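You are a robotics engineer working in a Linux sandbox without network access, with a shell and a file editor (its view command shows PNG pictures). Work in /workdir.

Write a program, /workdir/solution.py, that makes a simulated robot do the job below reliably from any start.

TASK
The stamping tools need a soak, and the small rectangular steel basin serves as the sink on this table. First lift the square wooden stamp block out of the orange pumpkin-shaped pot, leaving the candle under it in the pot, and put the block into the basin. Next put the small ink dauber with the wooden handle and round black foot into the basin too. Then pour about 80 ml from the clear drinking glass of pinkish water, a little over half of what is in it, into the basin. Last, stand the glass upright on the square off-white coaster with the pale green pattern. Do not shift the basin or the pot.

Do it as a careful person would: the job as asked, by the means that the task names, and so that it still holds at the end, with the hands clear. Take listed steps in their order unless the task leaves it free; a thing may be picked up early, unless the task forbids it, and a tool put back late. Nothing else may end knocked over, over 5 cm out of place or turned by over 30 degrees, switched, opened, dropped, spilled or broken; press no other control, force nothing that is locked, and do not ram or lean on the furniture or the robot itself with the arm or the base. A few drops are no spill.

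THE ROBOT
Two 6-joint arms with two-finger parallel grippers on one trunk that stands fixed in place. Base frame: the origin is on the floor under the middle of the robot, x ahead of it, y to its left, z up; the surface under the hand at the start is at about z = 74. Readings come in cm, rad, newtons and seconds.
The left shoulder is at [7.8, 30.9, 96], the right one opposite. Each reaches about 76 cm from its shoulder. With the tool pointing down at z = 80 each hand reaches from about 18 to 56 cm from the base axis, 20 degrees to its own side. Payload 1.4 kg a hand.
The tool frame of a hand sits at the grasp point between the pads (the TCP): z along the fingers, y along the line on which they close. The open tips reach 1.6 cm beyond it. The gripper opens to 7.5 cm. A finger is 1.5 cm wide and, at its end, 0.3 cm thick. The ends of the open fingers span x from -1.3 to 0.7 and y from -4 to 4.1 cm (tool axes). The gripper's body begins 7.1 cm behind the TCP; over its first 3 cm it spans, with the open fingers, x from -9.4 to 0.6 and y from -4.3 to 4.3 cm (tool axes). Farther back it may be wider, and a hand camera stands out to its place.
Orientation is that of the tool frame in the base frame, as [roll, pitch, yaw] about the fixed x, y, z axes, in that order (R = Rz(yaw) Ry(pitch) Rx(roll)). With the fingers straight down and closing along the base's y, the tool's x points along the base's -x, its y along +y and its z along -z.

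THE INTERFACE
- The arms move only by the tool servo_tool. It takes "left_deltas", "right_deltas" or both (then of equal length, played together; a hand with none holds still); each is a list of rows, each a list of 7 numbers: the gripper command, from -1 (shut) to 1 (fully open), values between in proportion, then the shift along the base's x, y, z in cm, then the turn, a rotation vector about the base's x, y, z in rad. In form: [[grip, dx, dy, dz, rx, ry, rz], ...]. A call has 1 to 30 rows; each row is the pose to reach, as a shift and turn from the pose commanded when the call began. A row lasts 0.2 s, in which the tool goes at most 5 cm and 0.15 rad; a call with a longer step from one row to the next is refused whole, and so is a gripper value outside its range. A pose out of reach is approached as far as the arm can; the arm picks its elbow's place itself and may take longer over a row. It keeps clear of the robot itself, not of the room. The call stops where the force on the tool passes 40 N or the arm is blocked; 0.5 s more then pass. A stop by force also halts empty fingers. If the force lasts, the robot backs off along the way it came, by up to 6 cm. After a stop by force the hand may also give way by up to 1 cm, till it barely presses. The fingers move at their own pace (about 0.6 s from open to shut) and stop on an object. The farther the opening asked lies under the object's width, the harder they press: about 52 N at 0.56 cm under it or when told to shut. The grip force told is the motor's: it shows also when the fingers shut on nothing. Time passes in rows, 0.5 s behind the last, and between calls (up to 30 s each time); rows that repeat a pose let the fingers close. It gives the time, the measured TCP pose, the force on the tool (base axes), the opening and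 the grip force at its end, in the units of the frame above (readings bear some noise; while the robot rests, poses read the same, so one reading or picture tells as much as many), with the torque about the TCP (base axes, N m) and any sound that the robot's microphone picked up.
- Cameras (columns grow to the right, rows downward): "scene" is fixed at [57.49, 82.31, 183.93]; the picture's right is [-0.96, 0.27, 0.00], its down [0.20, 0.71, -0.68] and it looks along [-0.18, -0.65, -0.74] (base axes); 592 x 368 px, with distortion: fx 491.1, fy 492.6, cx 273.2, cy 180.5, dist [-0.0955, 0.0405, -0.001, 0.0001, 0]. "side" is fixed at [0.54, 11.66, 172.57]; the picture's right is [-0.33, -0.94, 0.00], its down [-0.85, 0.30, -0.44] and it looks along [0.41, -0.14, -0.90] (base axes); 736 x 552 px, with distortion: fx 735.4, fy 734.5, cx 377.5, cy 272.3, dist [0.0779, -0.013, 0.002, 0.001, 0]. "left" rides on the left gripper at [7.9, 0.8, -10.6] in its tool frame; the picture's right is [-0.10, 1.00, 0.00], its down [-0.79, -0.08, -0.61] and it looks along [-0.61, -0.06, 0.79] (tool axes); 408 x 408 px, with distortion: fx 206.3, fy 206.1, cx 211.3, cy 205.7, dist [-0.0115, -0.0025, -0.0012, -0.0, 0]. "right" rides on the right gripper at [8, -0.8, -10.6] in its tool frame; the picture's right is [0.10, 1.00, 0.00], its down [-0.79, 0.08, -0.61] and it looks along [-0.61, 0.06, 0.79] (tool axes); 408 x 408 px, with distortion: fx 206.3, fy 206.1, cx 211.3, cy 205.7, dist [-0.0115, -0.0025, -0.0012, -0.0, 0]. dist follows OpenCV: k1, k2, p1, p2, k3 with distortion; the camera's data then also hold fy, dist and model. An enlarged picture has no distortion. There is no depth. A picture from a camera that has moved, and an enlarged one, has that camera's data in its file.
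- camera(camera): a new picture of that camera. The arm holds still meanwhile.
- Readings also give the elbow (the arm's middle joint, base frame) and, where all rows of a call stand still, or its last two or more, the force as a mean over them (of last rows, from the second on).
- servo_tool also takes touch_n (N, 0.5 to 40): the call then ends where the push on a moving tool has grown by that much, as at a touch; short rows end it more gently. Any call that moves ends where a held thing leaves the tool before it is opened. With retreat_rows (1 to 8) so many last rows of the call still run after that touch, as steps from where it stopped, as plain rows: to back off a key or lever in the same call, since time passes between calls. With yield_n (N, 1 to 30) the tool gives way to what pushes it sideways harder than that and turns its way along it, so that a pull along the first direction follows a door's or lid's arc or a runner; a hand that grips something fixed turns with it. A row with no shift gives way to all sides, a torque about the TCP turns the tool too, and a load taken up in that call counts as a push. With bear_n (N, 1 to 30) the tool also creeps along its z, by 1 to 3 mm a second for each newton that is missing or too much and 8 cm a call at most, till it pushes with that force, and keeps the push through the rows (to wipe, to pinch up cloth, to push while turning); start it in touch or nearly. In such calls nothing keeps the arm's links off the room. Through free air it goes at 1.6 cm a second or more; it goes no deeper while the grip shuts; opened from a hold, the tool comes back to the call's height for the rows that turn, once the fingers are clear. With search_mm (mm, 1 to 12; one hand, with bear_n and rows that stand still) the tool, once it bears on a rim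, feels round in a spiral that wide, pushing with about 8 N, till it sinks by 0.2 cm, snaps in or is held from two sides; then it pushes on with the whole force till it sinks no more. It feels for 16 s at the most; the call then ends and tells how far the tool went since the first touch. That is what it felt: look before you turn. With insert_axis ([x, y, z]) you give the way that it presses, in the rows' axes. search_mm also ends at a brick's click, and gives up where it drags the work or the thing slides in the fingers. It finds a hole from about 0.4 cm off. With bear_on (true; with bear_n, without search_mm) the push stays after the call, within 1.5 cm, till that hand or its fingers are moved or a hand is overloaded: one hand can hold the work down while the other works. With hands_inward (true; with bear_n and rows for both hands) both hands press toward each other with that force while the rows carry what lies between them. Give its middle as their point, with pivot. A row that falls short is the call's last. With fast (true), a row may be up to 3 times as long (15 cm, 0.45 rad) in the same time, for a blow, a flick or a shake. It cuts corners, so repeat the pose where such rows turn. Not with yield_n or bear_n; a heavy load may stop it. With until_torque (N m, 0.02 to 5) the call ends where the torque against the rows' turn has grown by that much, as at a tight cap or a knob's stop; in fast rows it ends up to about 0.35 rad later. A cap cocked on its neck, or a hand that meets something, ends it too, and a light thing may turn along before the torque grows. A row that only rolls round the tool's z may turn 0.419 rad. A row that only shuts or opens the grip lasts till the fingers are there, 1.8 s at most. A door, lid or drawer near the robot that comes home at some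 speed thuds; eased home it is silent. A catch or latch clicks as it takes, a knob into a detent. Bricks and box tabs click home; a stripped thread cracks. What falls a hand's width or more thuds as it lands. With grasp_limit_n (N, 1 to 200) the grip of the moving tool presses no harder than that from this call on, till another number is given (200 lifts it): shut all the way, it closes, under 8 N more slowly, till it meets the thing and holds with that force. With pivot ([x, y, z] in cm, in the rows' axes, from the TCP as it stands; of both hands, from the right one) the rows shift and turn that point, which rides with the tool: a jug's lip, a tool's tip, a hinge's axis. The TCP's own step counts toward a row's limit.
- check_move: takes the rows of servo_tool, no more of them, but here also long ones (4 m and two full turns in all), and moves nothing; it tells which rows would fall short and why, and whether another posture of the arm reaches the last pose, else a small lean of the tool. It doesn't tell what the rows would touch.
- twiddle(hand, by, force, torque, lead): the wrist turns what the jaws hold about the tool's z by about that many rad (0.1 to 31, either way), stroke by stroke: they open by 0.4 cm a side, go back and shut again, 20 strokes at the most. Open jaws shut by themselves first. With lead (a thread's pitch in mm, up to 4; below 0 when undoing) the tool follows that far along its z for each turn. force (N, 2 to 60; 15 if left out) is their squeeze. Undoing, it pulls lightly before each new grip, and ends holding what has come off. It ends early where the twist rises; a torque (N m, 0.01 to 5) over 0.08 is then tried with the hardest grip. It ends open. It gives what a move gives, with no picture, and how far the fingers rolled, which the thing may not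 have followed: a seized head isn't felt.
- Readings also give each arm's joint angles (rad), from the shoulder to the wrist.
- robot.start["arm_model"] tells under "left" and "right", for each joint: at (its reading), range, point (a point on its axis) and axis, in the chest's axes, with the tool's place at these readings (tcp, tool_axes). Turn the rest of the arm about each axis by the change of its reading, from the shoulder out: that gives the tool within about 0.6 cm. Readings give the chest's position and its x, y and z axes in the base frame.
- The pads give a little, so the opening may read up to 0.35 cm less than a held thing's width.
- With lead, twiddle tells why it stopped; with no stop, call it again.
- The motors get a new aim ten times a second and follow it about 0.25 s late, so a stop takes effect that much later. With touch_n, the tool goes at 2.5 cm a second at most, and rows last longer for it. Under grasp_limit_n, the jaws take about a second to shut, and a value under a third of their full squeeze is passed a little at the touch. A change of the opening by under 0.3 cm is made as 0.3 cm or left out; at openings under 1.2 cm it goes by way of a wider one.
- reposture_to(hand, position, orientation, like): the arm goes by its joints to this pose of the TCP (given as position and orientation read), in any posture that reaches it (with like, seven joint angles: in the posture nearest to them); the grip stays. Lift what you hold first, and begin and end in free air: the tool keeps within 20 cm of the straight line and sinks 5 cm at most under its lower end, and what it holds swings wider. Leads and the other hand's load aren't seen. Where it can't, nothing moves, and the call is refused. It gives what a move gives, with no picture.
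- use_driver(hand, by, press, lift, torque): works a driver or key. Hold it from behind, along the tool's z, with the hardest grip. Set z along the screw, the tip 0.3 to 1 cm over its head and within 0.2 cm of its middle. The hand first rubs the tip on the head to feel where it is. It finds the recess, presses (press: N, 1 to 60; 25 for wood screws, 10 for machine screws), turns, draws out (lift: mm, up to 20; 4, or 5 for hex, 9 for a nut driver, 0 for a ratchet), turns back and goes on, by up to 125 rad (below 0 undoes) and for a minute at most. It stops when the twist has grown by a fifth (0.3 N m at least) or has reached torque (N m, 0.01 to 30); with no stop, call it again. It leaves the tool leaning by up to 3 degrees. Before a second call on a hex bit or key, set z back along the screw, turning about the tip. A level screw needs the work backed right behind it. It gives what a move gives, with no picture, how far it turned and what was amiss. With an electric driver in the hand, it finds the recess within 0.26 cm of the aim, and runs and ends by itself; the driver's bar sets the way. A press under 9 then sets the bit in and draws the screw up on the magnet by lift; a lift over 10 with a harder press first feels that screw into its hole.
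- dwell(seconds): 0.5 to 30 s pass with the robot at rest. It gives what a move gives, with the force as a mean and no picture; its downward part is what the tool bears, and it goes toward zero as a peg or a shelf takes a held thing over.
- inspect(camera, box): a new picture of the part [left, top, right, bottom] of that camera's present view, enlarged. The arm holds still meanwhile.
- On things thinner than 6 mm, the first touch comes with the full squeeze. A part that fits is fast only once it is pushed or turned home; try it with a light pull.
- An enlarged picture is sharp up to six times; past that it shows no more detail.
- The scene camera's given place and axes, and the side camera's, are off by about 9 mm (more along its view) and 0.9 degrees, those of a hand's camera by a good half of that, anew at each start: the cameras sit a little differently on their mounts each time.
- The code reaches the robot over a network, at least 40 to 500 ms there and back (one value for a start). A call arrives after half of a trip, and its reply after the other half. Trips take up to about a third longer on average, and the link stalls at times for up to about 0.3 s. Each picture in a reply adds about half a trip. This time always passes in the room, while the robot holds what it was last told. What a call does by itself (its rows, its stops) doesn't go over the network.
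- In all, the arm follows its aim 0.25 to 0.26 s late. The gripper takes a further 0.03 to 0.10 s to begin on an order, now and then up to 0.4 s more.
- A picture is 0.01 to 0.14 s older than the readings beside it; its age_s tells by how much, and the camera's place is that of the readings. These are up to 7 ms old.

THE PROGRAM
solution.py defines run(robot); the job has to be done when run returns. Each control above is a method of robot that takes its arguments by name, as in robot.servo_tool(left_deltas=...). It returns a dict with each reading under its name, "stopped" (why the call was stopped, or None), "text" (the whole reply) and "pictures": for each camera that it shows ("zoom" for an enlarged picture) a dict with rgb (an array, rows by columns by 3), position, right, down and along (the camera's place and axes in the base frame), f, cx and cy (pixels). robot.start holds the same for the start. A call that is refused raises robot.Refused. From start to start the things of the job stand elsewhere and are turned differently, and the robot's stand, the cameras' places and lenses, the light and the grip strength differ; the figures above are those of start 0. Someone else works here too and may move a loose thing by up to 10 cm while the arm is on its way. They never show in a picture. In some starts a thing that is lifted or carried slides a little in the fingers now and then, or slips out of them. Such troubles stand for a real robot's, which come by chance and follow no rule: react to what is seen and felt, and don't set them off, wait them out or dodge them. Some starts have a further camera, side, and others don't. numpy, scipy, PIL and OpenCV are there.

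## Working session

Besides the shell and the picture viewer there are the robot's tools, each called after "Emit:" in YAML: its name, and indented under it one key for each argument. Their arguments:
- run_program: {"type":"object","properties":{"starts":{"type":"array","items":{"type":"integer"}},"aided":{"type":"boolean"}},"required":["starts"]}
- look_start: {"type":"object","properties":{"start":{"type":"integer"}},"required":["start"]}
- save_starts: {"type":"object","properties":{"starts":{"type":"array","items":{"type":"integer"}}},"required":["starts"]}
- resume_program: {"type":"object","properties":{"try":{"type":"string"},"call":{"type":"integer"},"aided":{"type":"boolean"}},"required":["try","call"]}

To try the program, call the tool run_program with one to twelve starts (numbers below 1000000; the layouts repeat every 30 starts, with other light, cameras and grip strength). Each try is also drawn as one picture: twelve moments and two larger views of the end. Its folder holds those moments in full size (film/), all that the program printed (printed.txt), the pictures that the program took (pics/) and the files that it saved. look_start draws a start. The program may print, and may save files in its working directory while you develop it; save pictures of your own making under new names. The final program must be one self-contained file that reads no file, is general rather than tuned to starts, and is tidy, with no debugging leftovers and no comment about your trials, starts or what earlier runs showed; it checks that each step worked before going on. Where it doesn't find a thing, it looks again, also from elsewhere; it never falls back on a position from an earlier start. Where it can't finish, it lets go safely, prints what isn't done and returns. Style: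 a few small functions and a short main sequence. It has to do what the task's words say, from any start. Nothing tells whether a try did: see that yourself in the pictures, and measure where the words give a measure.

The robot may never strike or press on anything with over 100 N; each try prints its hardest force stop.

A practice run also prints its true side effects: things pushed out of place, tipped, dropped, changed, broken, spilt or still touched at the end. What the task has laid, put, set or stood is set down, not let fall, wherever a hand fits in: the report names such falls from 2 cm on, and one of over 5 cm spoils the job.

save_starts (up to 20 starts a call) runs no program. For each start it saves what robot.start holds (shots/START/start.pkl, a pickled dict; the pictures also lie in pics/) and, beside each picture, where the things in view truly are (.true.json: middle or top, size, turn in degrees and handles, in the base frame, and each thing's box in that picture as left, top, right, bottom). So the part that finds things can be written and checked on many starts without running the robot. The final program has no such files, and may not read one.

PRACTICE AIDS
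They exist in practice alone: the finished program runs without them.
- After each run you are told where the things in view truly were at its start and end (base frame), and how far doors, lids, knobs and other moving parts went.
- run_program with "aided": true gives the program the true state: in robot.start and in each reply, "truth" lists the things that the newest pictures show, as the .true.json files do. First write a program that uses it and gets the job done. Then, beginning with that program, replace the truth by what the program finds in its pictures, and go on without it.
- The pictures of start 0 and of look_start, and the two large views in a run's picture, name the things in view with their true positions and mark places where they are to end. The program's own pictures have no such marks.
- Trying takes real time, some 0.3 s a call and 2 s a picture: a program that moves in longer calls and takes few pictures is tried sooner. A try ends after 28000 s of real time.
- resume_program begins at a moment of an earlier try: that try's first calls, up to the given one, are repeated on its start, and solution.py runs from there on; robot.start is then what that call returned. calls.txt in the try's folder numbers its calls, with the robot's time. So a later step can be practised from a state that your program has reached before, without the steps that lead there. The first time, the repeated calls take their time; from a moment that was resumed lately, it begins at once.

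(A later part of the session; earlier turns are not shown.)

```bash
cd /workdir && ls && wc -l src/*.py && cat build.sh && cat src/00* src/10_geometry.py
```

```text
a1.py
a2.py
a3.py
a4.py
a5.py
a6.py
b1.py
b2.py
b3.py
b4.py
b5.py
b6.py
b7.py
base.py
build.sh
c1.py
d1.py
d2.py
d3.py
d4.py
dev.py
e1.py
e2.py
e3.py
kin.py
lv.py
mont.py
pics
runs
shots
show.py
solution.py
src
start0
tab.py
v
  105 src/10_geometry.py
  272 src/20_vision.py
  157 src/30_world.py
  213 src/40_plan.py
   90 src/50_arm.py
  129 src/60_steps.py
  104 src/90_dev.py
 1070 total
#!/bin/bash
# usage: build.sh [dev]
cd /workdir
python - "$1" <<'P'
import glob,sys
fs=sorted(glob.glob('src/[0-8]*.py'))+(['src/90_dev.py'] if sys.argv[1]=='dev' else [])
s='\n\n\n'.join(open(f).read().strip('\n') for f in fs)+'\n'
compile(s,'solution.py','exec'); open('solution.py','w').write(s); print(len(s.split('\n')),'lines')
P
from collections import namedtuple

import cv2
import numpy as np
from scipy import ndimage
from scipy.spatial.transform import Rotation

TABLE = 74.0
UP = np.array([0.0, 0.0, 1.0])


class Trouble(Exception):
    """A step that could not be done."""


# ---------------------------------------------------------------- poses
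# A pose is a 4 x 4 matrix (cm); all of these also work on stacks of poses.

def xyz(x, y, z):
    return np.stack(np.broadcast_arrays(x, y, z), -1).astype(float)


def unit(vectors):
    return vectors / (np.linalg.norm(vectors, axis=-1, keepdims=True) + 1e-9)


def pose(at=(0, 0, 0), turn=(0, 0, 0)):
    at, turn = np.broadcast_arrays(np.asarray(at, float), np.asarray(turn, float))
    out = np.zeros(at.shape[:-1] + (4, 4))
    out[..., :3, :3] = Rotation.from_rotvec(turn.reshape(-1, 3).copy()).as_matrix().reshape(at.shape + (3,))
    out[..., :3, 3], out[..., 3, 3] = at, 1
    return out


def yawed(at, degrees):
    return pose(at, xyz(0, 0, np.radians(degrees)))


def tool_pose(at, heading, pitch):
    """Fingers down, raised by pitch towards heading (degrees), closing along a level line."""
    return yawed(at, heading) @ pose(turn=xyz(0, np.pi - np.radians(pitch), 0))


def spot(frame):
    return frame[..., :3, 3]


def yaw_of(frame):
    return np.degrees(np.arctan2(frame[..., 1, 0], frame[..., 0, 0]))


def heading_of(tool):
    return np.degrees(np.arctan2(-tool[..., 0, 1], tool[..., 1, 1]))


def tilt_of(frame):
    return np.degrees(np.arccos(np.clip(frame[..., 2, 2], -1, 1)))


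def turn_between(a, b):
    return Rotation.from_matrix(b[:3, :3] @ a[:3, :3].T).as_rotvec()


def nudged(frames, step):
    """The poses shifted and turned on the spot by the six numbers of the step, in the base's axes."""
    return pose(spot(frames) + step[:3], step[3:]) @ pose(-spot(frames)) @ frames


def carried(frame, points):
    return points @ np.swapaxes(frame[..., :3, :3], -1, -2) + frame[..., None, :3, 3]


def inverse(frame):
    return np.linalg.inv(frame)


def choices(*axes):
    """Every combination of the values, one array for each axis."""
    return [grid.ravel() for grid in np.meshgrid(*axes, indexing="ij")]


def arc(radius, z, start=0, end=350, count=36):
    angle = np.radians(np.linspace(start, end, count))
    return xyz(radius * np.cos(angle), radius * np.sin(angle), z)


def line(a, b, count=8):
    return np.linspace(a, b, count, dtype=float)


def sides(half_x, half_y, corner, z, count=10):
    """The four straight sides of a rounded rectangle, anticlockwise."""
    x, y = half_x - corner, half_y - corner
    return [line((half_x, -y, z), (half_x, y, z), count), line((x, half_y, z), (-x, half_y, z), count),
            line((-half_x, y, z), (-half_x, -y, z), count), line((-x, -half_y, z), (x, -half_y, z), count)]


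def rounded(half_x, half_y, corner, z, count=64):
    """Evenly spaced points round a rounded rectangle, anticlockwise."""
    ring = np.concatenate([arc(corner, z, 90 * k, 90 * k + 90, 6) + (x * (half_x - corner), y * (half_y - corner), 0)
                           for k, (x, y) in enumerate([(1, 1), (-1, 1), (-1, -1), (1, -1), (1, 1)])])[:25]
    way = np.r_[0, np.cumsum(np.linalg.norm(np.diff(ring, axis=0), axis=1))]
    return np.column_stack([np.interp(np.linspace(0, way[-1], count, endpoint=False), way, part) for part in ring.T])

cat: 'src/00*': No such file or directory
```

```bash
cd /workdir && cat src/20_vision.py
```

```text
# ---------------------------------------------------------------- seeing
# A thing is found by laying its outline over a picture and scoring the contrast along it. Each test
# gets the log colours just inside, on and just outside the outline.

def soft(value, scale):
    return value / (np.abs(value) + scale)


def warmth(colour):
    return colour[..., 0] - colour[..., 2]


def pinkness(colour):
    return colour[..., 0] + colour[..., 2] - 2 * colour[..., 1]


def any_edge(inside, on, outside):
    return soft(np.maximum(np.abs(inside - outside).max(-1) - 0.08, 0), 0.3)


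def dark_line(inside, on, outside):
    return soft(np.maximum((np.minimum(inside, outside) - on).mean(-1), -0.03), 0.15)


def any_line(inside, on, outside):
    return soft(np.maximum(np.abs((2 * on - inside - outside).mean(-1)) - 0.5 * np.abs((inside - outside).mean(-1)) - 0.04, 0), 0.12)


def dark_inside(inside, on, outside):
    return soft((outside - inside).mean(-1), 0.5)


def dark_foot(inside, on, outside):
    return soft((outside - on).mean(-1), 0.2)


def steel_inside(inside, on, outside):
    return soft((outside - inside).mean(-1), 0.25) * (warmth(inside) < 0.6)


def steel_outside(inside, on, outside):
    return steel_inside(outside, on, inside)


def wood_inside(inside, on, outside):
    return soft(warmth(inside) - warmth(outside), 0.3)


def cream_inside(inside, on, outside):
    return soft(warmth(inside) - warmth(outside), 0.04) * (np.abs(inside - outside).max(-1) < 0.45)


def pink_inside(inside, on, outside):
    return soft(pinkness(inside - outside), 0.06) * (np.abs(warmth(inside - outside)) < 0.3)


ALL, NEAR, FAR = 0, 1, -1


class Outline:
    """Anticlockwise curves on a thing, each with its test and the side of the thing on which it counts."""

    def __init__(self, detail, *parts):
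        curves = [curve for _, _, group in parts for curve in group]
        counts = [sum(map(len, group)) for _, _, group in parts]
        self.detail, self.tests, self.ends = detail, [part[0] for part in parts], np.cumsum(counts)[:-1]
        self.side = np.repeat([part[1] for part in parts], counts)
        self.points = np.concatenate(curves)
        self.along = unit(np.concatenate([np.gradient(curve, axis=0) for curve in curves]))
        self.middle = xyz(0, 0, self.points[:, 2].mean())


def mirrored(*curves):
    return [*curves] + [curve[::-1] * (1, -1, 1) for curve in curves]


def flower(z):
    angle = np.linspace(0, 2 * np.pi, 40, endpoint=False)
    radius = 1.08 + 0.57 * np.abs(np.cos(2.5 * angle)) ** 0.85
    return xyz(radius * np.cos(angle), radius * np.sin(angle), z)


OPEN_FINGERS = Outline(0.1, (dark_inside, ALL, mirrored(
    line((0.6, 4.55, -1.0), (0.6, 4.09, 1.2)), line((0.6, 4.03, 1.5), (0.6, 3.89, 1.5), 3),
    line((0.4, 3.85, 1.4), (-1.1, 3.85, 1.3), 5), line((-1.5, 3.85, 1.0), (-3.4, 3.85, -1.0)))))
TABLE_EDGE = Outline(0.6, (steel_outside, ALL, [line((0, 20, 0), (0, -35, 0), 40)]))
# A thing's frame lies in the middle of its foot; round things face the camera with their x.
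OUTLINES = {
    "pot": Outline(0.45, (dark_inside, ALL, [arc(6.2, 11.4)])),
    "block": Outline(0.14, (any_edge, FAR, [rounded(1.97, 1.97, 0.25, 2.3, 56)]), (dark_line, ALL, [flower(2.4)]),
                     (dark_line, NEAR, sides(1.9, 1.9, 0.3, 0.15))),
    "dauber": Outline(0.15, (wood_inside, ALL, mirrored(line((0, 0.86, 3.6), (0, 1.15, 5.9)), arc(1.65, 1.25, 85, 130, 5),
                                                        line((0, 1.05, 6.2), (0, 0.62, 6.9), 3), arc(0.55, 7, 130, 175, 3))),
                      (any_edge, ALL, [arc(1.7, 0.65, -65, 65, 9)]), (dark_inside, ALL, [arc(1.7, 0, -65, 65, 9)])),
    "basin": Outline(0.17, (any_line, NEAR, [rounded(7.38, 4.88, 1.2, 6)]), (steel_inside, FAR, [rounded(7.33, 4.83, 1.2, 6)]),
                     (dark_foot, NEAR, [rounded(7.5, 5, 1.3, 0.1, 32)]),
                     (steel_outside, FAR, [rounded(7.2, 4.7, 1.1, 2.2, 16)])),
    "glass": Outline(0.16, (dark_line, ALL, [arc(3.85, 9.1, 0, 354, 60)]), (pink_inside, ALL, [arc(3.5, 1.0, -75, 75, 20)])),
    "coaster": Outline(0.2, (cream_inside, ALL, sides(4.76, 4.76, 0.4, 0.5))),
}
# Colours as ranges of brightness, warmth and pinkness against the table's (natural logs), and the
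# share of a patch that should show them.
BARE = ((-0.45, -0.05, -0.04), (0.15, 0.04, 0.04), 0.55)
STEEL = ((-1.9, -0.24, -0.06), (0.25, 0.08, 0.07), 0.8)
SHADED_STEEL = ((-1.9, -0.25, -0.07), (-0.12, 0.25, 0.07), 0.55)
ORANGE = ((-1.6, 1.0, -2.5), (0.4, 3.5, 0), 0.8)
WOOD = ((-1.3, 0.3, -0.3), (0.2, 0.95, 0.02), 0.8)
PINK = ((-1.0, -0.06, 0.03), (-0.02, 0.3, 0.3), 0.6)
CREAM = ((-0.15, 0.035, -0.05), (0.35, 0.17, 0.035), 0.8)
PATCHES = {
    "pot": [(arc(7.4, 10.1, count=16), ORANGE)],
    "block": [(arc(0.55, 2.4, count=6), WOOD)],
    "dauber": [(line((0, 0, 1.8), (0, 0, 6.5)), WOOD), (arc(2.6, 3.5, 60, 300, 12) * (1.8, 1, 1), BARE)],
    "basin": [(rounded(5.5, 3, 0.8, 6, 16), STEEL), (rounded(12, 9.5, 2, 1, 16), BARE), (rounded(6.7, 4.2, 1, 5.6, 16), SHADED_STEEL)],
    "glass": [(np.concatenate([arc(3.5, z, -55, 55, 6) for z in (1.4, 2.1)]), PINK)],
    "coaster": [(rounded(3.9, 3.9, 0.4, 0.6, 16), CREAM), (rounded(5.9, 5.9, 1, 0, 16), BARE)],
}
HULLS = {
    "pot": np.concatenate([arc(9.2, 5, count=12), arc(7, 11.6, count=12)]),
    "block": np.concatenate([side for z in (0, 2.4) for side in sides(2, 2, 0, z, 3)]),
    "dauber": np.concatenate([arc(radius, z, 0, 330, 12) for radius, z in ((1.7, 0), (1.7, 1.3), (1.15, 6), (0.6, 7))]),
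    "basin": np.concatenate([rounded(7.5, 5, 1.2, z, 24) for z in (0, 6)]),
    "glass": np.concatenate([arc(3.95, z, 0, 340, 18) for z in (0, 3, 6, 9.2)]),
    "coaster": rounded(4.8, 4.8, 0.1, 0.6, 24),
}
SYMMETRY = {"block": 360, "basin": 180, "coaster": 90}
GRAIN = {"pot": 1.0, "block": 0.35, "dauber": 0.5, "basin": 0.9, "glass": 0.5, "coaster": 1.0}
FINGER = np.array([(0.7, 0, 1.6), (0.7, 0.3, 1.6), (-1.1, 0, 1.5), (0.7, 0.9, -1), (-3.4, 0, -1),
                   (-9.4, 0, -4), (0.7, 0, -7), (0.7, 2.5, -7), (0.7, 2.4, -5)])


def sample(image, pixels, border=cv2.BORDER_CONSTANT):
    flat = pixels.reshape(-1, pixels.shape[-2], 2).astype(np.float32)
    parts = [cv2.remap(image, flat[k:k + 30000], None, cv2.INTER_LINEAR, borderMode=border)
             for k in range(0, len(flat), 30000)]
    return np.concatenate(parts).reshape(pixels.shape[:-1] + image.shape[2:])


class View:
    """One picture with its camera."""

    def __init__(self, picture):
        self.lens = np.array([[picture["f"], 0, picture["cx"]],
                              [0, picture.get("fy", picture["f"]), picture["cy"]], [0, 0, 1]])
        self.rgb = np.ascontiguousarray(picture["rgb"])
        if picture.get("dist") is not None:
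            self.rgb = cv2.undistort(self.rgb, self.lens, np.asarray(picture["dist"], float))
        self.camera = pose(picture["position"])
        self.camera[:3, :3] = np.column_stack([picture["right"], picture["down"], picture["along"]])
        self.free = np.ones(self.rgb.shape[:2], np.float32)
        self.blurred = {}
        self.white = None

    def pixels(self, points, frame=np.eye(4)):
        seen = carried(inverse(self.camera) @ frame, points) @ self.lens.T
        return (seen[..., :2] / np.maximum(seen[..., 2:], 0.5)).astype(np.float32)

    def scale(self, point):
        """Pixels to the centimetre at that point."""
        return self.lens[0, 0] / np.linalg.norm(point - spot(self.camera))

    def hide(self, points, frame):
        hull = cv2.convexHull(np.round(self.pixels(points, frame)).astype(np.int32))
        cv2.fillConvexPoly(self.free, hull, 0)
        cv2.polylines(self.free, [hull], True, 0, round(self.lens[0, 0] / 40))

    def hide_hand(self, tool, width):
        for side in (1, -1):
            self.hide((FINGER + (0, width / 2, 0)) * (1, side, 1), tool)
        self.hide(xyz(*choices([-9.4, 0.6], [-9, 9], [-5.5, -10])), tool)

    def colours(self, pixels, blur):
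        blur = round(blur * 4) / 4
        if blur not in self.blurred:
            self.blurred[blur] = np.log(cv2.GaussianBlur(self.rgb.astype(np.float32), (0, 0), blur) + 10)
        return sample(self.blurred[blur], pixels, cv2.BORDER_REPLICATE)

    def shows(self, points, frames):
        return sample(self.free, self.pixels(points, frames)).mean(-1)

    def table_colour(self, otherwise):
        pixels = self.pixels(xyz(*choices(np.arange(33, 64), np.arange(-46, 36), TABLE)))
        found = self.colours(pixels, 1)[sample(self.free, pixels) > 0.5]
        found = found[np.abs(warmth(found)) < 0.4]
        if len(found) < 30:
            return otherwise
        return np.median(found[found[:, 1] > np.percentile(found[:, 1], 85) - 0.35], 0)

    def likeness(self, patches, frames):
        """From 0 to 1, how far the patches show their colours at each of the frames."""
        result = 1.0
        for points, (low, high, share) in patches:
            pixels = self.pixels(points, frames)
            colour, free = self.colours(pixels, 1) - self.white, sample(self.free, pixels)
            tone = xyz(colour[..., 1], warmth(colour), pinkness(colour))
            hits = (((tone > low) & (tone < high)).all(-1) * free).sum(-1)
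            result = result * np.minimum(hits / np.maximum(free.sum(-1), 0.5 * len(points)) / share, 1)
        return result

    def trace(self, outline, frames):
        """The outline's pixels at each of the frames, their outward directions, and how far each counts."""
        on = self.pixels(outline.points, frames)
        out = unit((self.pixels(outline.points + 0.1 * outline.along, frames) - on)[..., ::-1] * np.float32([-1, 1]))
        sight = unit(spot(inverse(frames) @ self.camera)[:, None] - outline.points)
        faces = (sight * np.cross(outline.along, UP)).sum(-1) - 0.12
        return on, out, np.where(outline.side == ALL, 1, np.clip(0.5 + 10 * outline.side * faces, 0, 1))

    def contrast(self, outline, on, out, reach, offsets):
        """The tests' results across the outline; offsets and reach are in pixels."""
        across = on[..., None, :] + np.float32(offsets)[:, None] * out[..., None, :]
        lead = round(reach / (offsets[1] - offsets[0]))
        found = [test(part[..., :-2 * lead, :], part[..., lead:-lead, :], part[..., 2 * lead:, :])
                 for test, part in zip(outline.tests, np.split(self.colours(across, 0.45 * reach), outline.ends, 1))]
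        return np.concatenate(found, 1) * sample(self.free, across[..., lead:-lead, :])

    def score(self, outline, frames, reach):
        """How well the outline lies on the picture at each of the frames, up to 1."""
        on, out, weight = self.trace(outline, frames)
        found = ndimage.uniform_filter1d(self.contrast(outline, on, out, reach, [-reach, 0, reach])[..., 0], 3)
        shown = np.maximum((weight * sample(self.free, on)).sum(-1), 0.75 * weight.sum(-1))
        return (weight * found * (2 - found)).sum(-1) / shown


def refine(view, outline, frames, shift, turn=(2, 2, 5), rounds=16):
    """Draws each of the frames to the nearest edges that pass the tests; gives the frames and their scores."""
    sight = spot(inverse(frames) @ view.camera) - outline.middle
    scale = view.lens[0, 0] / np.median(np.linalg.norm(sight, axis=1))
    reach = max(1.4, outline.detail * scale)
    stretch = shift * np.eye(3) + 0.02 * sight[:, :, None] * unit(sight)[:, None]

    def moved(steps):
        shifts = np.einsum("...ij,...j->...i", stretch, steps[..., :3])
        return frames @ pose(outline.middle + shifts, steps[..., 3:] * np.radians(turn)) @ pose(-outline.middle)

    steps = np.zeros((len(frames), 6))
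    for spread in np.geomspace(max(shift * scale, reach), 0.6 * reach, rounds):
        on, out, weight = view.trace(outline, moved(steps))
        count = int(5 * spread / reach) + 3
        offsets = np.arange(-count, count + 1) * reach / 2
        pull = np.maximum(view.contrast(outline, on, out, reach, offsets), 0) ** 3 * np.exp(-(offsets[2:-2] / spread) ** 2 / 2)
        miss = pull @ offsets[2:-2] / (pull.sum(-1) + 1e-9)
        weight = weight * soft(pull.sum(-1), 0.02) / (spread ** 2 + miss ** 2)
        slope = ((view.pixels(outline.points, moved(steps + 0.1 * np.eye(6)[:, None])) - on) * out).sum(-1) / 0.1
        normal = np.einsum("ibp,bp,jbp->bij", slope, weight, slope) + np.eye(6)
        steps += 1.3 * np.linalg.solve(normal, (np.einsum("ibp,bp->bi", slope, weight * miss) - steps)[..., None])[..., 0]
    return moved(steps), view.score(outline, moved(steps), reach) - 0.002 * (steps ** 2).sum(1)


def facing(view, at):
    towards = spot(view.camera) - at
    return yawed(at, np.degrees(np.arctan2(towards[..., 1], towards[..., 0])))


def search(view, name, area, height, benefit=0.0, keep=30):
    """The best fit of a thing that stands at this height in the area, and its score; benefit excuses wrong colours."""
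    grain, outline = GRAIN[name], OUTLINES[name]
    x, y, yaw = choices(np.arange(*area[0], grain), np.arange(*area[1], grain), np.arange(0, SYMMETRY.get(name, 1), 10))
    at = xyz(x, y, height)
    frames = yawed(at, yaw) if name in SYMMETRY else facing(view, at)
    alike = benefit + (1 - benefit) * view.likeness(PATCHES[name], frames)
    likely = np.argsort(-alike)[:min(12000, max(keep, np.sum(alike > 0.4)))]
    frames, at, yaw = frames[likely], at[likely], yaw[likely]
    scores = alike[likely] * view.score(outline, frames, max(1.5, 0.75 * grain * view.scale(at.mean(0))))
    starts = []
    for _ in range(keep):
        starts.append(np.argmax(scores))
        scores[(np.linalg.norm(at - at[starts[-1]], axis=1) < 1.2 * grain) & (np.abs(yaw - yaw[starts[-1]]) < 15)] = -1
    frames, scores = refine(view, outline, frames[starts], 0.7 * grain)
    scores = scores * (benefit + (1 - benefit) * view.likeness(PATCHES[name], frames))
    return frames[np.argmax(scores)], scores.max()
```

```bash
cd /workdir && cat src/30_world.py src/40_plan.py
```

```text
# ---------------------------------------------------------------- where things are

HANDS = ("left", "right")
EYES = (*HANDS, "side", "scene")
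WHOLE_TABLE = np.array([(28, 74), (-50, 38)])
CANDLE_TOP = TABLE + 7.5
PERIOD = {"block": 90, "basin": 180, "coaster": 90}
# The least score of a find, and how well it tells distance (as a share of it), tilt and turn (degrees).
SIGHTING = {"pot": (0.45, 0.025, 999, 999), "dauber": (0.5, 0.025, 999, 999), "coaster": (0.5, 0.012, 999, 1.5),
            "basin": (0.42, 0.008, 1.5, 1), "glass": (0.24, 0.015, 999, 999), "block": (0.55, 0.02, 999, 2)}


def spreads(shift, rise, tilt, spin):
    return np.diag(np.square([shift, shift, rise, *np.radians([tilt, tilt, spin])]))


class World:
    """A Kalman filter over the poses of the things and over the errors of the hands and cameras."""

    def __init__(self):
        self.fix, self.at, self.eyes, self.edge = {eye: np.zeros(6) for eye in EYES}, {}, {}, 28.0
        self.slots = {name: np.arange(6) + 6 * k for k, name in enumerate([*EYES, *OUTLINES])}
        self.cover = np.zeros((6 * len(self.slots),) * 2)
        for eye in EYES:
            self.loosen(eye, spreads(0.7, 0.7, 3, 3) if eye in HANDS else spreads(0.7, 1.2, 0.7, 0.7))

    def loosen(self, name, spread):
        self.cover[np.ix_(self.slots[name], self.slots[name])] += spread

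    def put(self, name, frame, doubt):
        self.at[name] = yawed(spot(frame), yaw_of(frame))
        self.cover[self.slots[name]] = self.cover[:, self.slots[name]] = 0
        self.loosen(name, spreads(doubt, 0.1, 0, 5 * doubt))

    def height(self, name):
        return spot(self.at[name])[2] if name in self.at else CANDLE_TOP if name == "block" else TABLE

    def aim(self, view):
        view.camera = nudged(view.read, self.fix[view.eye]) @ view.mount

    def misfit(self, name, seen, view):
        """How a sighting differs from the expected one, the slope of that over all errors, and its weight."""
        middle, period = pose(OUTLINES[name].middle), PERIOD.get(name, 1)
        seen = seen @ yawed((0, 0, 0), period * round((yaw_of(self.at[name]) - yaw_of(seen)) / period)) @ middle
        sight = spot(inverse(seen) @ view.camera)

        def gap(step):
            camera = nudged(view.read, self.fix[view.eye] + step[:6]) @ view.mount
            miss = inverse(seen) @ view.camera @ inverse(camera) @ nudged(self.at[name], step[6:]) @ middle
            return np.r_[spot(miss), turn_between(pose(), miss)]

        miss, slope = gap(np.zeros(12)), np.zeros((6, len(self.cover)))
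        slope[:, np.r_[self.slots[view.eye], self.slots[name]]] = np.transpose([gap(1e-4 * e) - miss for e in np.eye(12)]) / 1e-4
        _, share, tilt, spin = SIGHTING[name]
        pixel = np.linalg.norm(sight) / view.lens[0, 0]
        blur = 0.05 + (0.6 + 0.8 * (name in ("pot", "dauber"))) * pixel
        noise = spreads(blur, blur, tilt * (1 + 6 * pixel), spin * (1 + 6 * pixel))
        noise[:3, :3] += (share + 0.05 * pixel) ** 2 * np.outer(sight, sight)
        return miss, slope, inverse(slope @ self.cover @ slope.T + noise)

    def expects(self, name, seen, view):
        if name not in self.at:
            return False
        miss, _, weight = self.misfit(name, seen, view)
        return miss @ weight @ miss < 36

    def take_in(self, name, seen, view):
        if not self.expects(name, seen, view):
            self.put(name, yawed(xyz(*spot(seen)[:2], self.height(name)), yaw_of(seen)), 10)
        miss, slope, weight = self.misfit(name, seen, view)
        gain = self.cover @ slope.T @ weight
        self.cover -= gain @ slope @ self.cover
        steps = {key: -(gain @ miss)[slot] for key, slot in self.slots.items()}
        self.fix = {eye: fix + steps[eye] for eye, fix in self.fix.items()}
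        self.at = {key: nudged(frame, steps[key]) for key, frame in self.at.items()}
        self.aim(view)


def around(frame, reach):
    return spot(frame)[:2, None] + (-reach, reach)


class Eye:
    """A camera, with the way in which it finds things and brings the world up to date."""

    def __init__(self, robot, world, name):
        self.robot, self.world, self.name = robot, world, name
        self.told = self.mount = pose()
        world.eyes[name] = self
        self.white = np.log(np.full(3, 190.0))

    def mask(self, view):
        """A fixed camera has nothing of its own in the way."""

    def view_of(self, picture):
        view = View(picture)
        view.eye, view.read, view.mount = self.name, view.camera @ inverse(self.told), self.mount
        self.world.aim(view)
        self.mask(view)
        return view

    def view(self):
        view = self.view_of(self.robot.camera(camera=self.name)["pictures"][self.name])
        view.white = self.white = view.table_colour(self.white)
        return view

    def zoom(self, view, points):
        """An enlarged picture of these points."""
        pixels, size = view.pixels(points), np.array(view.rgb.shape[1::-1])
        half = np.minimum(size * max(0.12, 0.68 * (np.ptp(pixels, axis=0) / size).max()), size / 2)
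        middle = np.clip((pixels.min(0) + pixels.max(0)) / 2, half, size - half)
        box = [int(edge) for edge in (*(middle - half), *(middle + half))]
        close = self.view_of(self.robot.inspect(camera=self.name, box=box)["pictures"]["zoom"])
        rays = xyz(*choices(*np.linspace((20, 20), size - 20, 15).T), 1) @ inverse(close.lens).T
        spots = carried(close.camera, 30 * rays)
        close.white = view.white + np.median(close.colours(close.pixels(spots), 1) - view.colours(view.pixels(spots), 1), 0)
        return close

    def confirm(self, view, name, frame):
        close = self.zoom(view, carried(frame, HULLS[name]))
        frame, score = search(close, name, around(frame, 2.5), self.world.height(name), 0.8 * self.world.expects(name, frame, view))
        if score > SIGHTING[name][0]:
            self.world.take_in(name, frame, close)
            self.world.aim(view)
        return score > SIGHTING[name][0]

    def find(self, view, name, wanted):
        """Seeks a thing where it should be, and a wanted one farther off too; tells whether it was found."""
        world, least, fits = self.world, SIGHTING[name][0], []
        if name in world.at:
            fits.append(search(view, name, around(world.at[name], 3), world.height(name), 0.8))
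            fits = [fit for fit in fits if world.expects(name, fit[0], view)]
        if wanted:
            area = around(world.at[name], 13) if name in world.at else WHOLE_TABLE
            fits.append(search(view, name, area, world.height(name)))
        frame, score = max(fits, key=lambda fit: fit[1], default=(None, 0))
        if wanted and score > 0.55 * least and self.confirm(view, name, frame):
            return True
        if score > 1.1 * least and world.expects(name, frame, view):
            world.take_in(name, frame, view)
            return True
        return False

    def look(self, *wanted):
        """Takes a picture; gives those of the wanted things that it shows."""
        view = self.view()
        others = [name for name, frame in self.world.at.items()
                  if name not in wanted and view.shows(OUTLINES[name].points, frame) > 0.95]
        return [name for name in [*others, *wanted] if self.find(view, name, name in wanted) and name in wanted]

    def find_table_edge(self):
        view, xs = self.view(), np.arange(38, 20, -0.25)
        scores = np.max([view.score(TABLE_EDGE, yawed(xyz(xs, 0, TABLE), yaw), 3) for yaw in np.arange(-4, 4.1, 0.5)], 0)
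        if scores.max() > 0.4:
            self.world.edge = xs[np.argmax(scores > 0.8 * scores.max())] - 0.3


# ---------------------------------------------------------------- planning
# Poses are chosen from many candidates by a risk that grows as a joint nears its end or as the hand
# or its load nears something in the room.

# Things as upright solids: half length, half width, rounding and height.
SOLIDS = [("pot", 0, 0, 9.2, 9), ("pot", 0, 0, 7.8, 11.6), ("basin", 6.3, 3.8, 1.2, 6), ("glass", 0, 0, 4, 9.2),
          ("dauber", 0, 0, 1.7, 1.3), ("dauber", 0, 0, 1.2, 7), ("block", 1.8, 1.8, 0.2, 2.4)]
HOLLOWS = {"pot": [(0, 0, 5.9, 11.6)], "basin": [(6.2, 3.7, 1.1, 6), (5.9, 3.4, 1.0, 2.2)]}
# A finger from tip to root: z, its front and back x, and its thickness.
FINGER_CUTS = [(1.6, 0.7, -1, 0.3), (0.8, 0.7, -1.7, 0.4), (0, 0.7, -2.3, 0.5), (-1, 0.7, -3.4, 0.7), (-2, 0.8, -4.7, 1.05),
               (-3, 0.9, -6, 1.4), (-4, 1, -9.4, 1.8), (-5, 1, -9.4, 2.1), (-6.5, 1.1, -9.4, 2.2)]
# The gripper's body and its camera as balls: middle and radius.
BODY = np.array([(x, y, -8.6, 1.5) for x in (-0.7, -8) for y in (-3, 3)]
                + [(-4.4, 0, -13, 3.5), (8, 0, -10.6, 2.4), (4, 0, -12.5, 2.2)])


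def arm_shape(hand, tools):
    """For read tool poses: how far (rad) the joints are from their ends, and the middles of the wrist's motors."""
    x, z = tools[..., :3, 0], tools[..., :3, 2]
    wrist = spot(tools) - 16.66 * z - 4.4 * x
    arm = wrist - (6, 30 if hand == "left" else -30, 96)
    out = unit(arm * (1, 1, 0))
    pitch = np.arctan2((z * out).sum(-1), -z[..., 2])[..., None]
    link, across = np.sin(pitch) * out - np.cos(pitch) * UP, np.cos(pitch) * out + np.sin(pitch) * UP
    ahead, rise = ((arm - 7.38 * link) * out).sum(-1) - 2, (arm - 7.38 * link)[..., 2]
    stretch = np.hypot(ahead, rise)
    bend = np.arccos(np.clip((stretch ** 2 - 26.4 ** 2 - 25.22 ** 2) / (2 * 26.4 * 25.22), -1, 1))
    shoulder = np.arctan2(ahead, rise) - np.arctan2(25.22 * np.sin(bend), 26.4 + 25.22 * np.cos(bend))
    flex = np.pi - pitch[..., 0] - shoulder - bend - 0.24
    sway = np.arcsin(np.clip((z * np.cross(UP, out)).sum(-1), -1, 1))
    roll = np.arccos(np.clip(-(across * x).sum(-1), -1, 1))
    room = np.min([(50.8 - stretch) / 12, 2.5 - bend, 1.53 - np.abs(flex), 1.3 - np.abs(sway), 2.05 - roll,
                   shoulder + 0.9, (ahead - 6) / 20], 0)
    return room, np.stack([wrist, wrist - 7.38 * link, wrist + 6 * across, wrist + 10.5 * across], -2)


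def finger_points(width):
    points = np.array([(x, width / 2 + thick, z) for z, front, back, thick in FINGER_CUTS
                       for x in (front, (front + back) / 2, back)])
    return np.concatenate([points, points * (1, -1, 1)])


def gaps(world, points, skip=(), inside=None):
    """How far the points are from each obstacle; with inside, they must keep within that thing's hollow."""
    x, y, z = points[..., 0] - world.edge, points[..., 1], points[..., 2]
    shelves = np.maximum(30 - x + np.clip(0.2 * (118 - z), 0, 1.5), 108.8 - z)
    boxes = np.max([36 - x, z - 91.5, -10 - y], 0)
    found = [z - TABLE + 3, shelves, boxes, np.maximum(41.5 - x, z - 84), np.maximum(points[..., 0] - 15, z - 92)]
    solids = [(name, 1, *size) for name, *size in SOLIDS if name in world.at and name not in (*skip, inside)]
    for name, sign, half_x, half_y, radius, top in solids + [(inside, -1, *size) for size in HOLLOWS.get(inside, [])]:
        local = (points - spot(world.at[name])) @ world.at[name][:3, :3]
        beyond = np.abs(local[..., :2]) - (half_x, half_y)
        level = np.linalg.norm(np.maximum(beyond, 0), axis=-1) + np.minimum(beyond.max(-1), 0) - radius
        found.append(np.maximum(sign * level, local[..., 2] - top))
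    return np.array(found)


def risk(arm, tools, width, load=None, skip=(), inside=None, margin=0.6):
    """About 1 for a pose that just keeps its margins, and far more for one that doesn't."""
    room, motors = arm_shape(arm.name, nudged(tools, -arm.world.fix[arm.name]))
    points = finger_points(width)
    if load:
        points, skip = np.concatenate([points, carried(load[1], HULLS[load[0]])]), (*skip, load[0])
    fingers = gaps(arm.world, carried(tools, points), skip, inside).min(-1)
    body = gaps(arm.world, np.concatenate([carried(tools, BODY[:, :3]), motors], -2), skip) - np.r_[BODY[:, 3], [3.4] * 4]
    clear = np.concatenate([fingers, body.min(-1)])
    return steep((margin - clear) / (0.2 + margin / 4)).sum(0) + steep((0.07 - room) / 0.045)


def steep(value):
    return np.exp(np.minimum(value, 4)) * np.maximum(value - 3, 1)


def raised(tools, height, back=0):
    """The poses moved up, and back along their heading."""
    ahead = np.cross(tools[..., :3, 1], UP)
    return pose(np.asarray(height, float)[..., None] * UP - np.asarray(back, float)[..., None] * unit(ahead)) @ tools


def between(start, end, shares):
    """Poses on the straight way, whose heading swings by way of straight ahead."""
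    swing = heading_of(end) - heading_of(start)
    rest = turn_between(yawed((0, 0, 0), swing) @ start, end)
    frames = yawed((0, 0, 0), (shares - 1) * swing) @ pose(turn=np.outer(shares - 1, rest)) @ end
    frames[:, :3, 3] = spot(start) + np.outer(shares, spot(end) - spot(start))
    return frames


def route(arm, goal):
    """Waypoints to the goal: across at the height and the distance from the robot that are safest."""
    start, best = arm.tool, []
    for top, pull, side in zip(*choices([0, 88, 91, 94, 97, 101, 105], [0, 4, 9, 15], [-8, 0, 8])):
        vias = [pose((-pull, side, max(top - spot(end)[2], 0))) @ end for end in (start, goal)]
        legs = list(zip([start, *vias], [*vias, goal]))
        tools = np.concatenate([between(a, b, np.arange(1, count + 1) / count) for (a, b), count in zip(legs, (5, 14, 5))])
        length = sum(np.linalg.norm(spot(b) - spot(a)) for a, b in legs)
        best.append((risk(arm, tools[:-1], arm.width, arm.load, margin=1.8).sum() + 0.04 * length, len(best), vias))
    return [*min(best)[2], goal]


def viewpoint(arm, name, goal, tried=()):
    """A pose near the goal from which the hand's camera looks down on the thing; after vain tries, a new and wider view."""
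    thing = arm.world.at[name]
    up, back, side, dip, swing = choices(np.arange(2, 23, 2.5), np.arange(-3, 19, 3), np.arange(-9, 10, 3), [0, 11, 22], [-35, 0, 35])
    tools = yawed(spot(thing), swing) @ pose(-spot(thing)) @ raised(goal, up, back) @ pose(xyz(0, side, 0), xyz(0, np.radians(dip), 0))
    points = np.concatenate([1.15 * HULLS[name], arc(3 + 5 * len(tried), 2, count=18)])
    sight = spot(tools @ arm.mount) - carried(thing, OUTLINES[name].middle[None])
    costs = risk(arm, tools, arm.width, arm.load, margin=2.2) + 12 * (1 - arm.blank_view().shows(points, inverse(tools) @ thing))
    costs += 8 * np.maximum(0.68 - unit(sight)[:, 2], 0) + 0.08 * np.linalg.norm(sight, axis=1) + 0.02 * dip + 0.015 * np.abs(swing)
    for tool in tried:
        costs += np.maximum(5 - 0.5 * np.linalg.norm(spot(tools @ arm.mount) - spot(tool @ arm.mount), axis=1), 0)
    return tools[np.argmin(costs)]


# For each thing: the height at which it is held, the spot on the pads, the opening to come in with,
# the widths that tell it is held, and how far above it the hand takes its last look.
Grip = namedtuple("Grip", "height pad opening widths hover")
GRIPS = {"block": Grip(2.15, (-0.3, 0, 0.7), 5.8, (3.4, 4.6), 4.0),
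         "dauber": Grip(6.0, (-0.3, 0, 0.7), 4.8, (1.5, 2.7), 3.5),
         "glass": Grip(8.2, (0, 0, 0), 3.6, (0.2, 1.8), 4.0)}
HEADINGS = np.arange(0, 360, 10.0)
# How high above the table each thing comes to rest in the end; the block floats.
RESTS = {"block": 0.8, "dauber": 0.4, "glass": 0.6}
LIP = np.array([3.9, 0, 9.2])


def hold(name, pitch, side=0):
    """The thing's pose in the tool frame; the glass is pinched by the wall on that side of it."""
    grip = GRIPS[name]
    at = xyz(abs(side) * (pitch - 35) / 40, 3.8 * side, grip.height)
    return inverse(tool_pose(at, 0, pitch) @ pose(np.negative(grip.pad)))


def cheapest(costs, *options):
    best = np.argmin(costs)
    return (costs[best], *(option[best] for option in options))


def awkward(arm, tools):
    """A slight preference for headings along the arm."""
    along = unit((spot(tools) - (6, 30 if arm.name == "left" else -30, 0)) * (1, 1, 0))
    return 0.5 * (1 - (np.cross(tools[..., :3, 1], UP) * along).sum(-1))


def within(world, name, vessel):
    if name not in world.at or vessel not in world.at:
        return False
    local = np.abs(spot(inverse(world.at[vessel]) @ world.at[name]))
    return bool(np.hypot(*local[:2]) < 6 if vessel == "pot" else local[0] < 7 and local[1] < 4.5)


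def plan_pick(arm, name, held):
    world, grip = arm.world, GRIPS[name]
    headings = yaw_of(world.at[name]) + np.arange(0, 360, 90) if name == "block" else HEADINGS
    tools = yawed(spot(world.at[name]), headings) @ inverse(held)
    inside = "pot" if within(world, name, "pot") else None
    costs = sum(risk(arm, raised(tools, up), grip.opening, skip=[name], inside=inside) for up in (0, grip.hover))
    return cheapest(costs + awkward(arm, tools), tools)


def plan_into_basin(arm, name, held):
    """The block goes near the middle and the dauber towards a corner, out of the water's way."""
    u, v, heading = choices(np.arange(-4.5, 4.6, 1.5 if name == "block" else 0.9), np.arange(-2, 2.1, 1), HEADINGS)
    at = carried(arm.world.at["basin"], xyz(u, v, RESTS[name]))
    tools, width = yawed(at, heading) @ inverse(held), GRIPS[name].widths[1]
    costs = sum(risk(arm, raised(tools, up), width, (name, held), inside="basin") for up in (0, 7))
    return cheapest(costs + awkward(arm, tools) + (0 if name == "block" else 1.2 - 0.6 * np.abs(v)), tools)


def plan_onto_coaster(arm, held):
    tools = yawed(spot(arm.world.at["coaster"]) + RESTS["glass"] * UP, HEADINGS) @ inverse(held)
    costs = sum(risk(arm, raised(tools, up), GRIPS["glass"].opening, ("glass", held)) for up in (0, 4))
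    return cheapest(costs + awkward(arm, tools), tools)


def pouring(spout, turn, tilt, held):
    """The tool pose that tips the glass along the spout's x, its lip above the spout and its lowest edge level with it."""
    lift = pose(xyz(0, 0, LIP[2] * np.cos(np.radians(tilt))), xyz(0, np.radians(tilt), 0))
    return spout @ lift @ pose(-LIP) @ yawed((0, 0, 0), turn) @ inverse(held)


def plan_pour(arm, held):
    """Water creeps back along the glass, so all of its underside has to be over the basin."""
    world, pinch = arm.world, spot(inverse(held))
    way, skew, v, aside, low = choices([0, 180], np.arange(-30, 31, 10), [-1, 0, 1], np.arange(-72, 73, 12), [7.5, 9])
    turn = 180 - np.degrees(np.arctan2(pinch[1], pinch[0])) + aside
    spouts = world.at["basin"] @ yawed((0, 0, 0), way) @ yawed(xyz(0, v, low), skew) @ pose((3.4, 0, 0))
    drips = carried(spouts, line((2, 0, 0), (-8.7, 0, 0), 12))
    margin = ((7.3, 4.8) - np.abs(carried(inverse(world.at["basin"]), drips)[..., :2])).min((1, 2))
    costs = 2 * steep((1.3 - margin) / 0.5) + 0.1 * low + 0.003 * np.abs(aside)
    if within(world, "dauber", "basin"):
        costs += steep((1.8 - np.linalg.norm((drips - spot(world.at["dauber"]))[..., :2], axis=-1).min(1)) / 0.6)
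    for tilt in (0, 30, 55, 72):
        costs += risk(arm, pouring(spouts, turn, tilt, held), 1, ("glass", held), margin=0.9)
    return cheapest(costs, spouts, turn)


def choose_grip(arms, name):
    """The arm and the hold with which the thing is best taken and then brought where it must go."""
    options = []
    for arm in arms:
        for pitch, side in zip(*choices(np.arange(10, 66, 5), [-1, 1] if name == "glass" else [0])):
            held = hold(name, pitch, side)
            cost = plan_pick(arm, name, held)[0] + ((pitch - 20) / 20) ** 2
            if cost < min([300, *(option[0] for option in options)]):
                cost += (plan_pour(arm, held)[0] + plan_onto_coaster(arm, held)[0] if side
                         else plan_into_basin(arm, name, held)[0])
                options.append((cost, len(options), arm, held))
    if not options:
        raise Trouble(f"the {name} is out of reach")
    return min(options)[2:]
```

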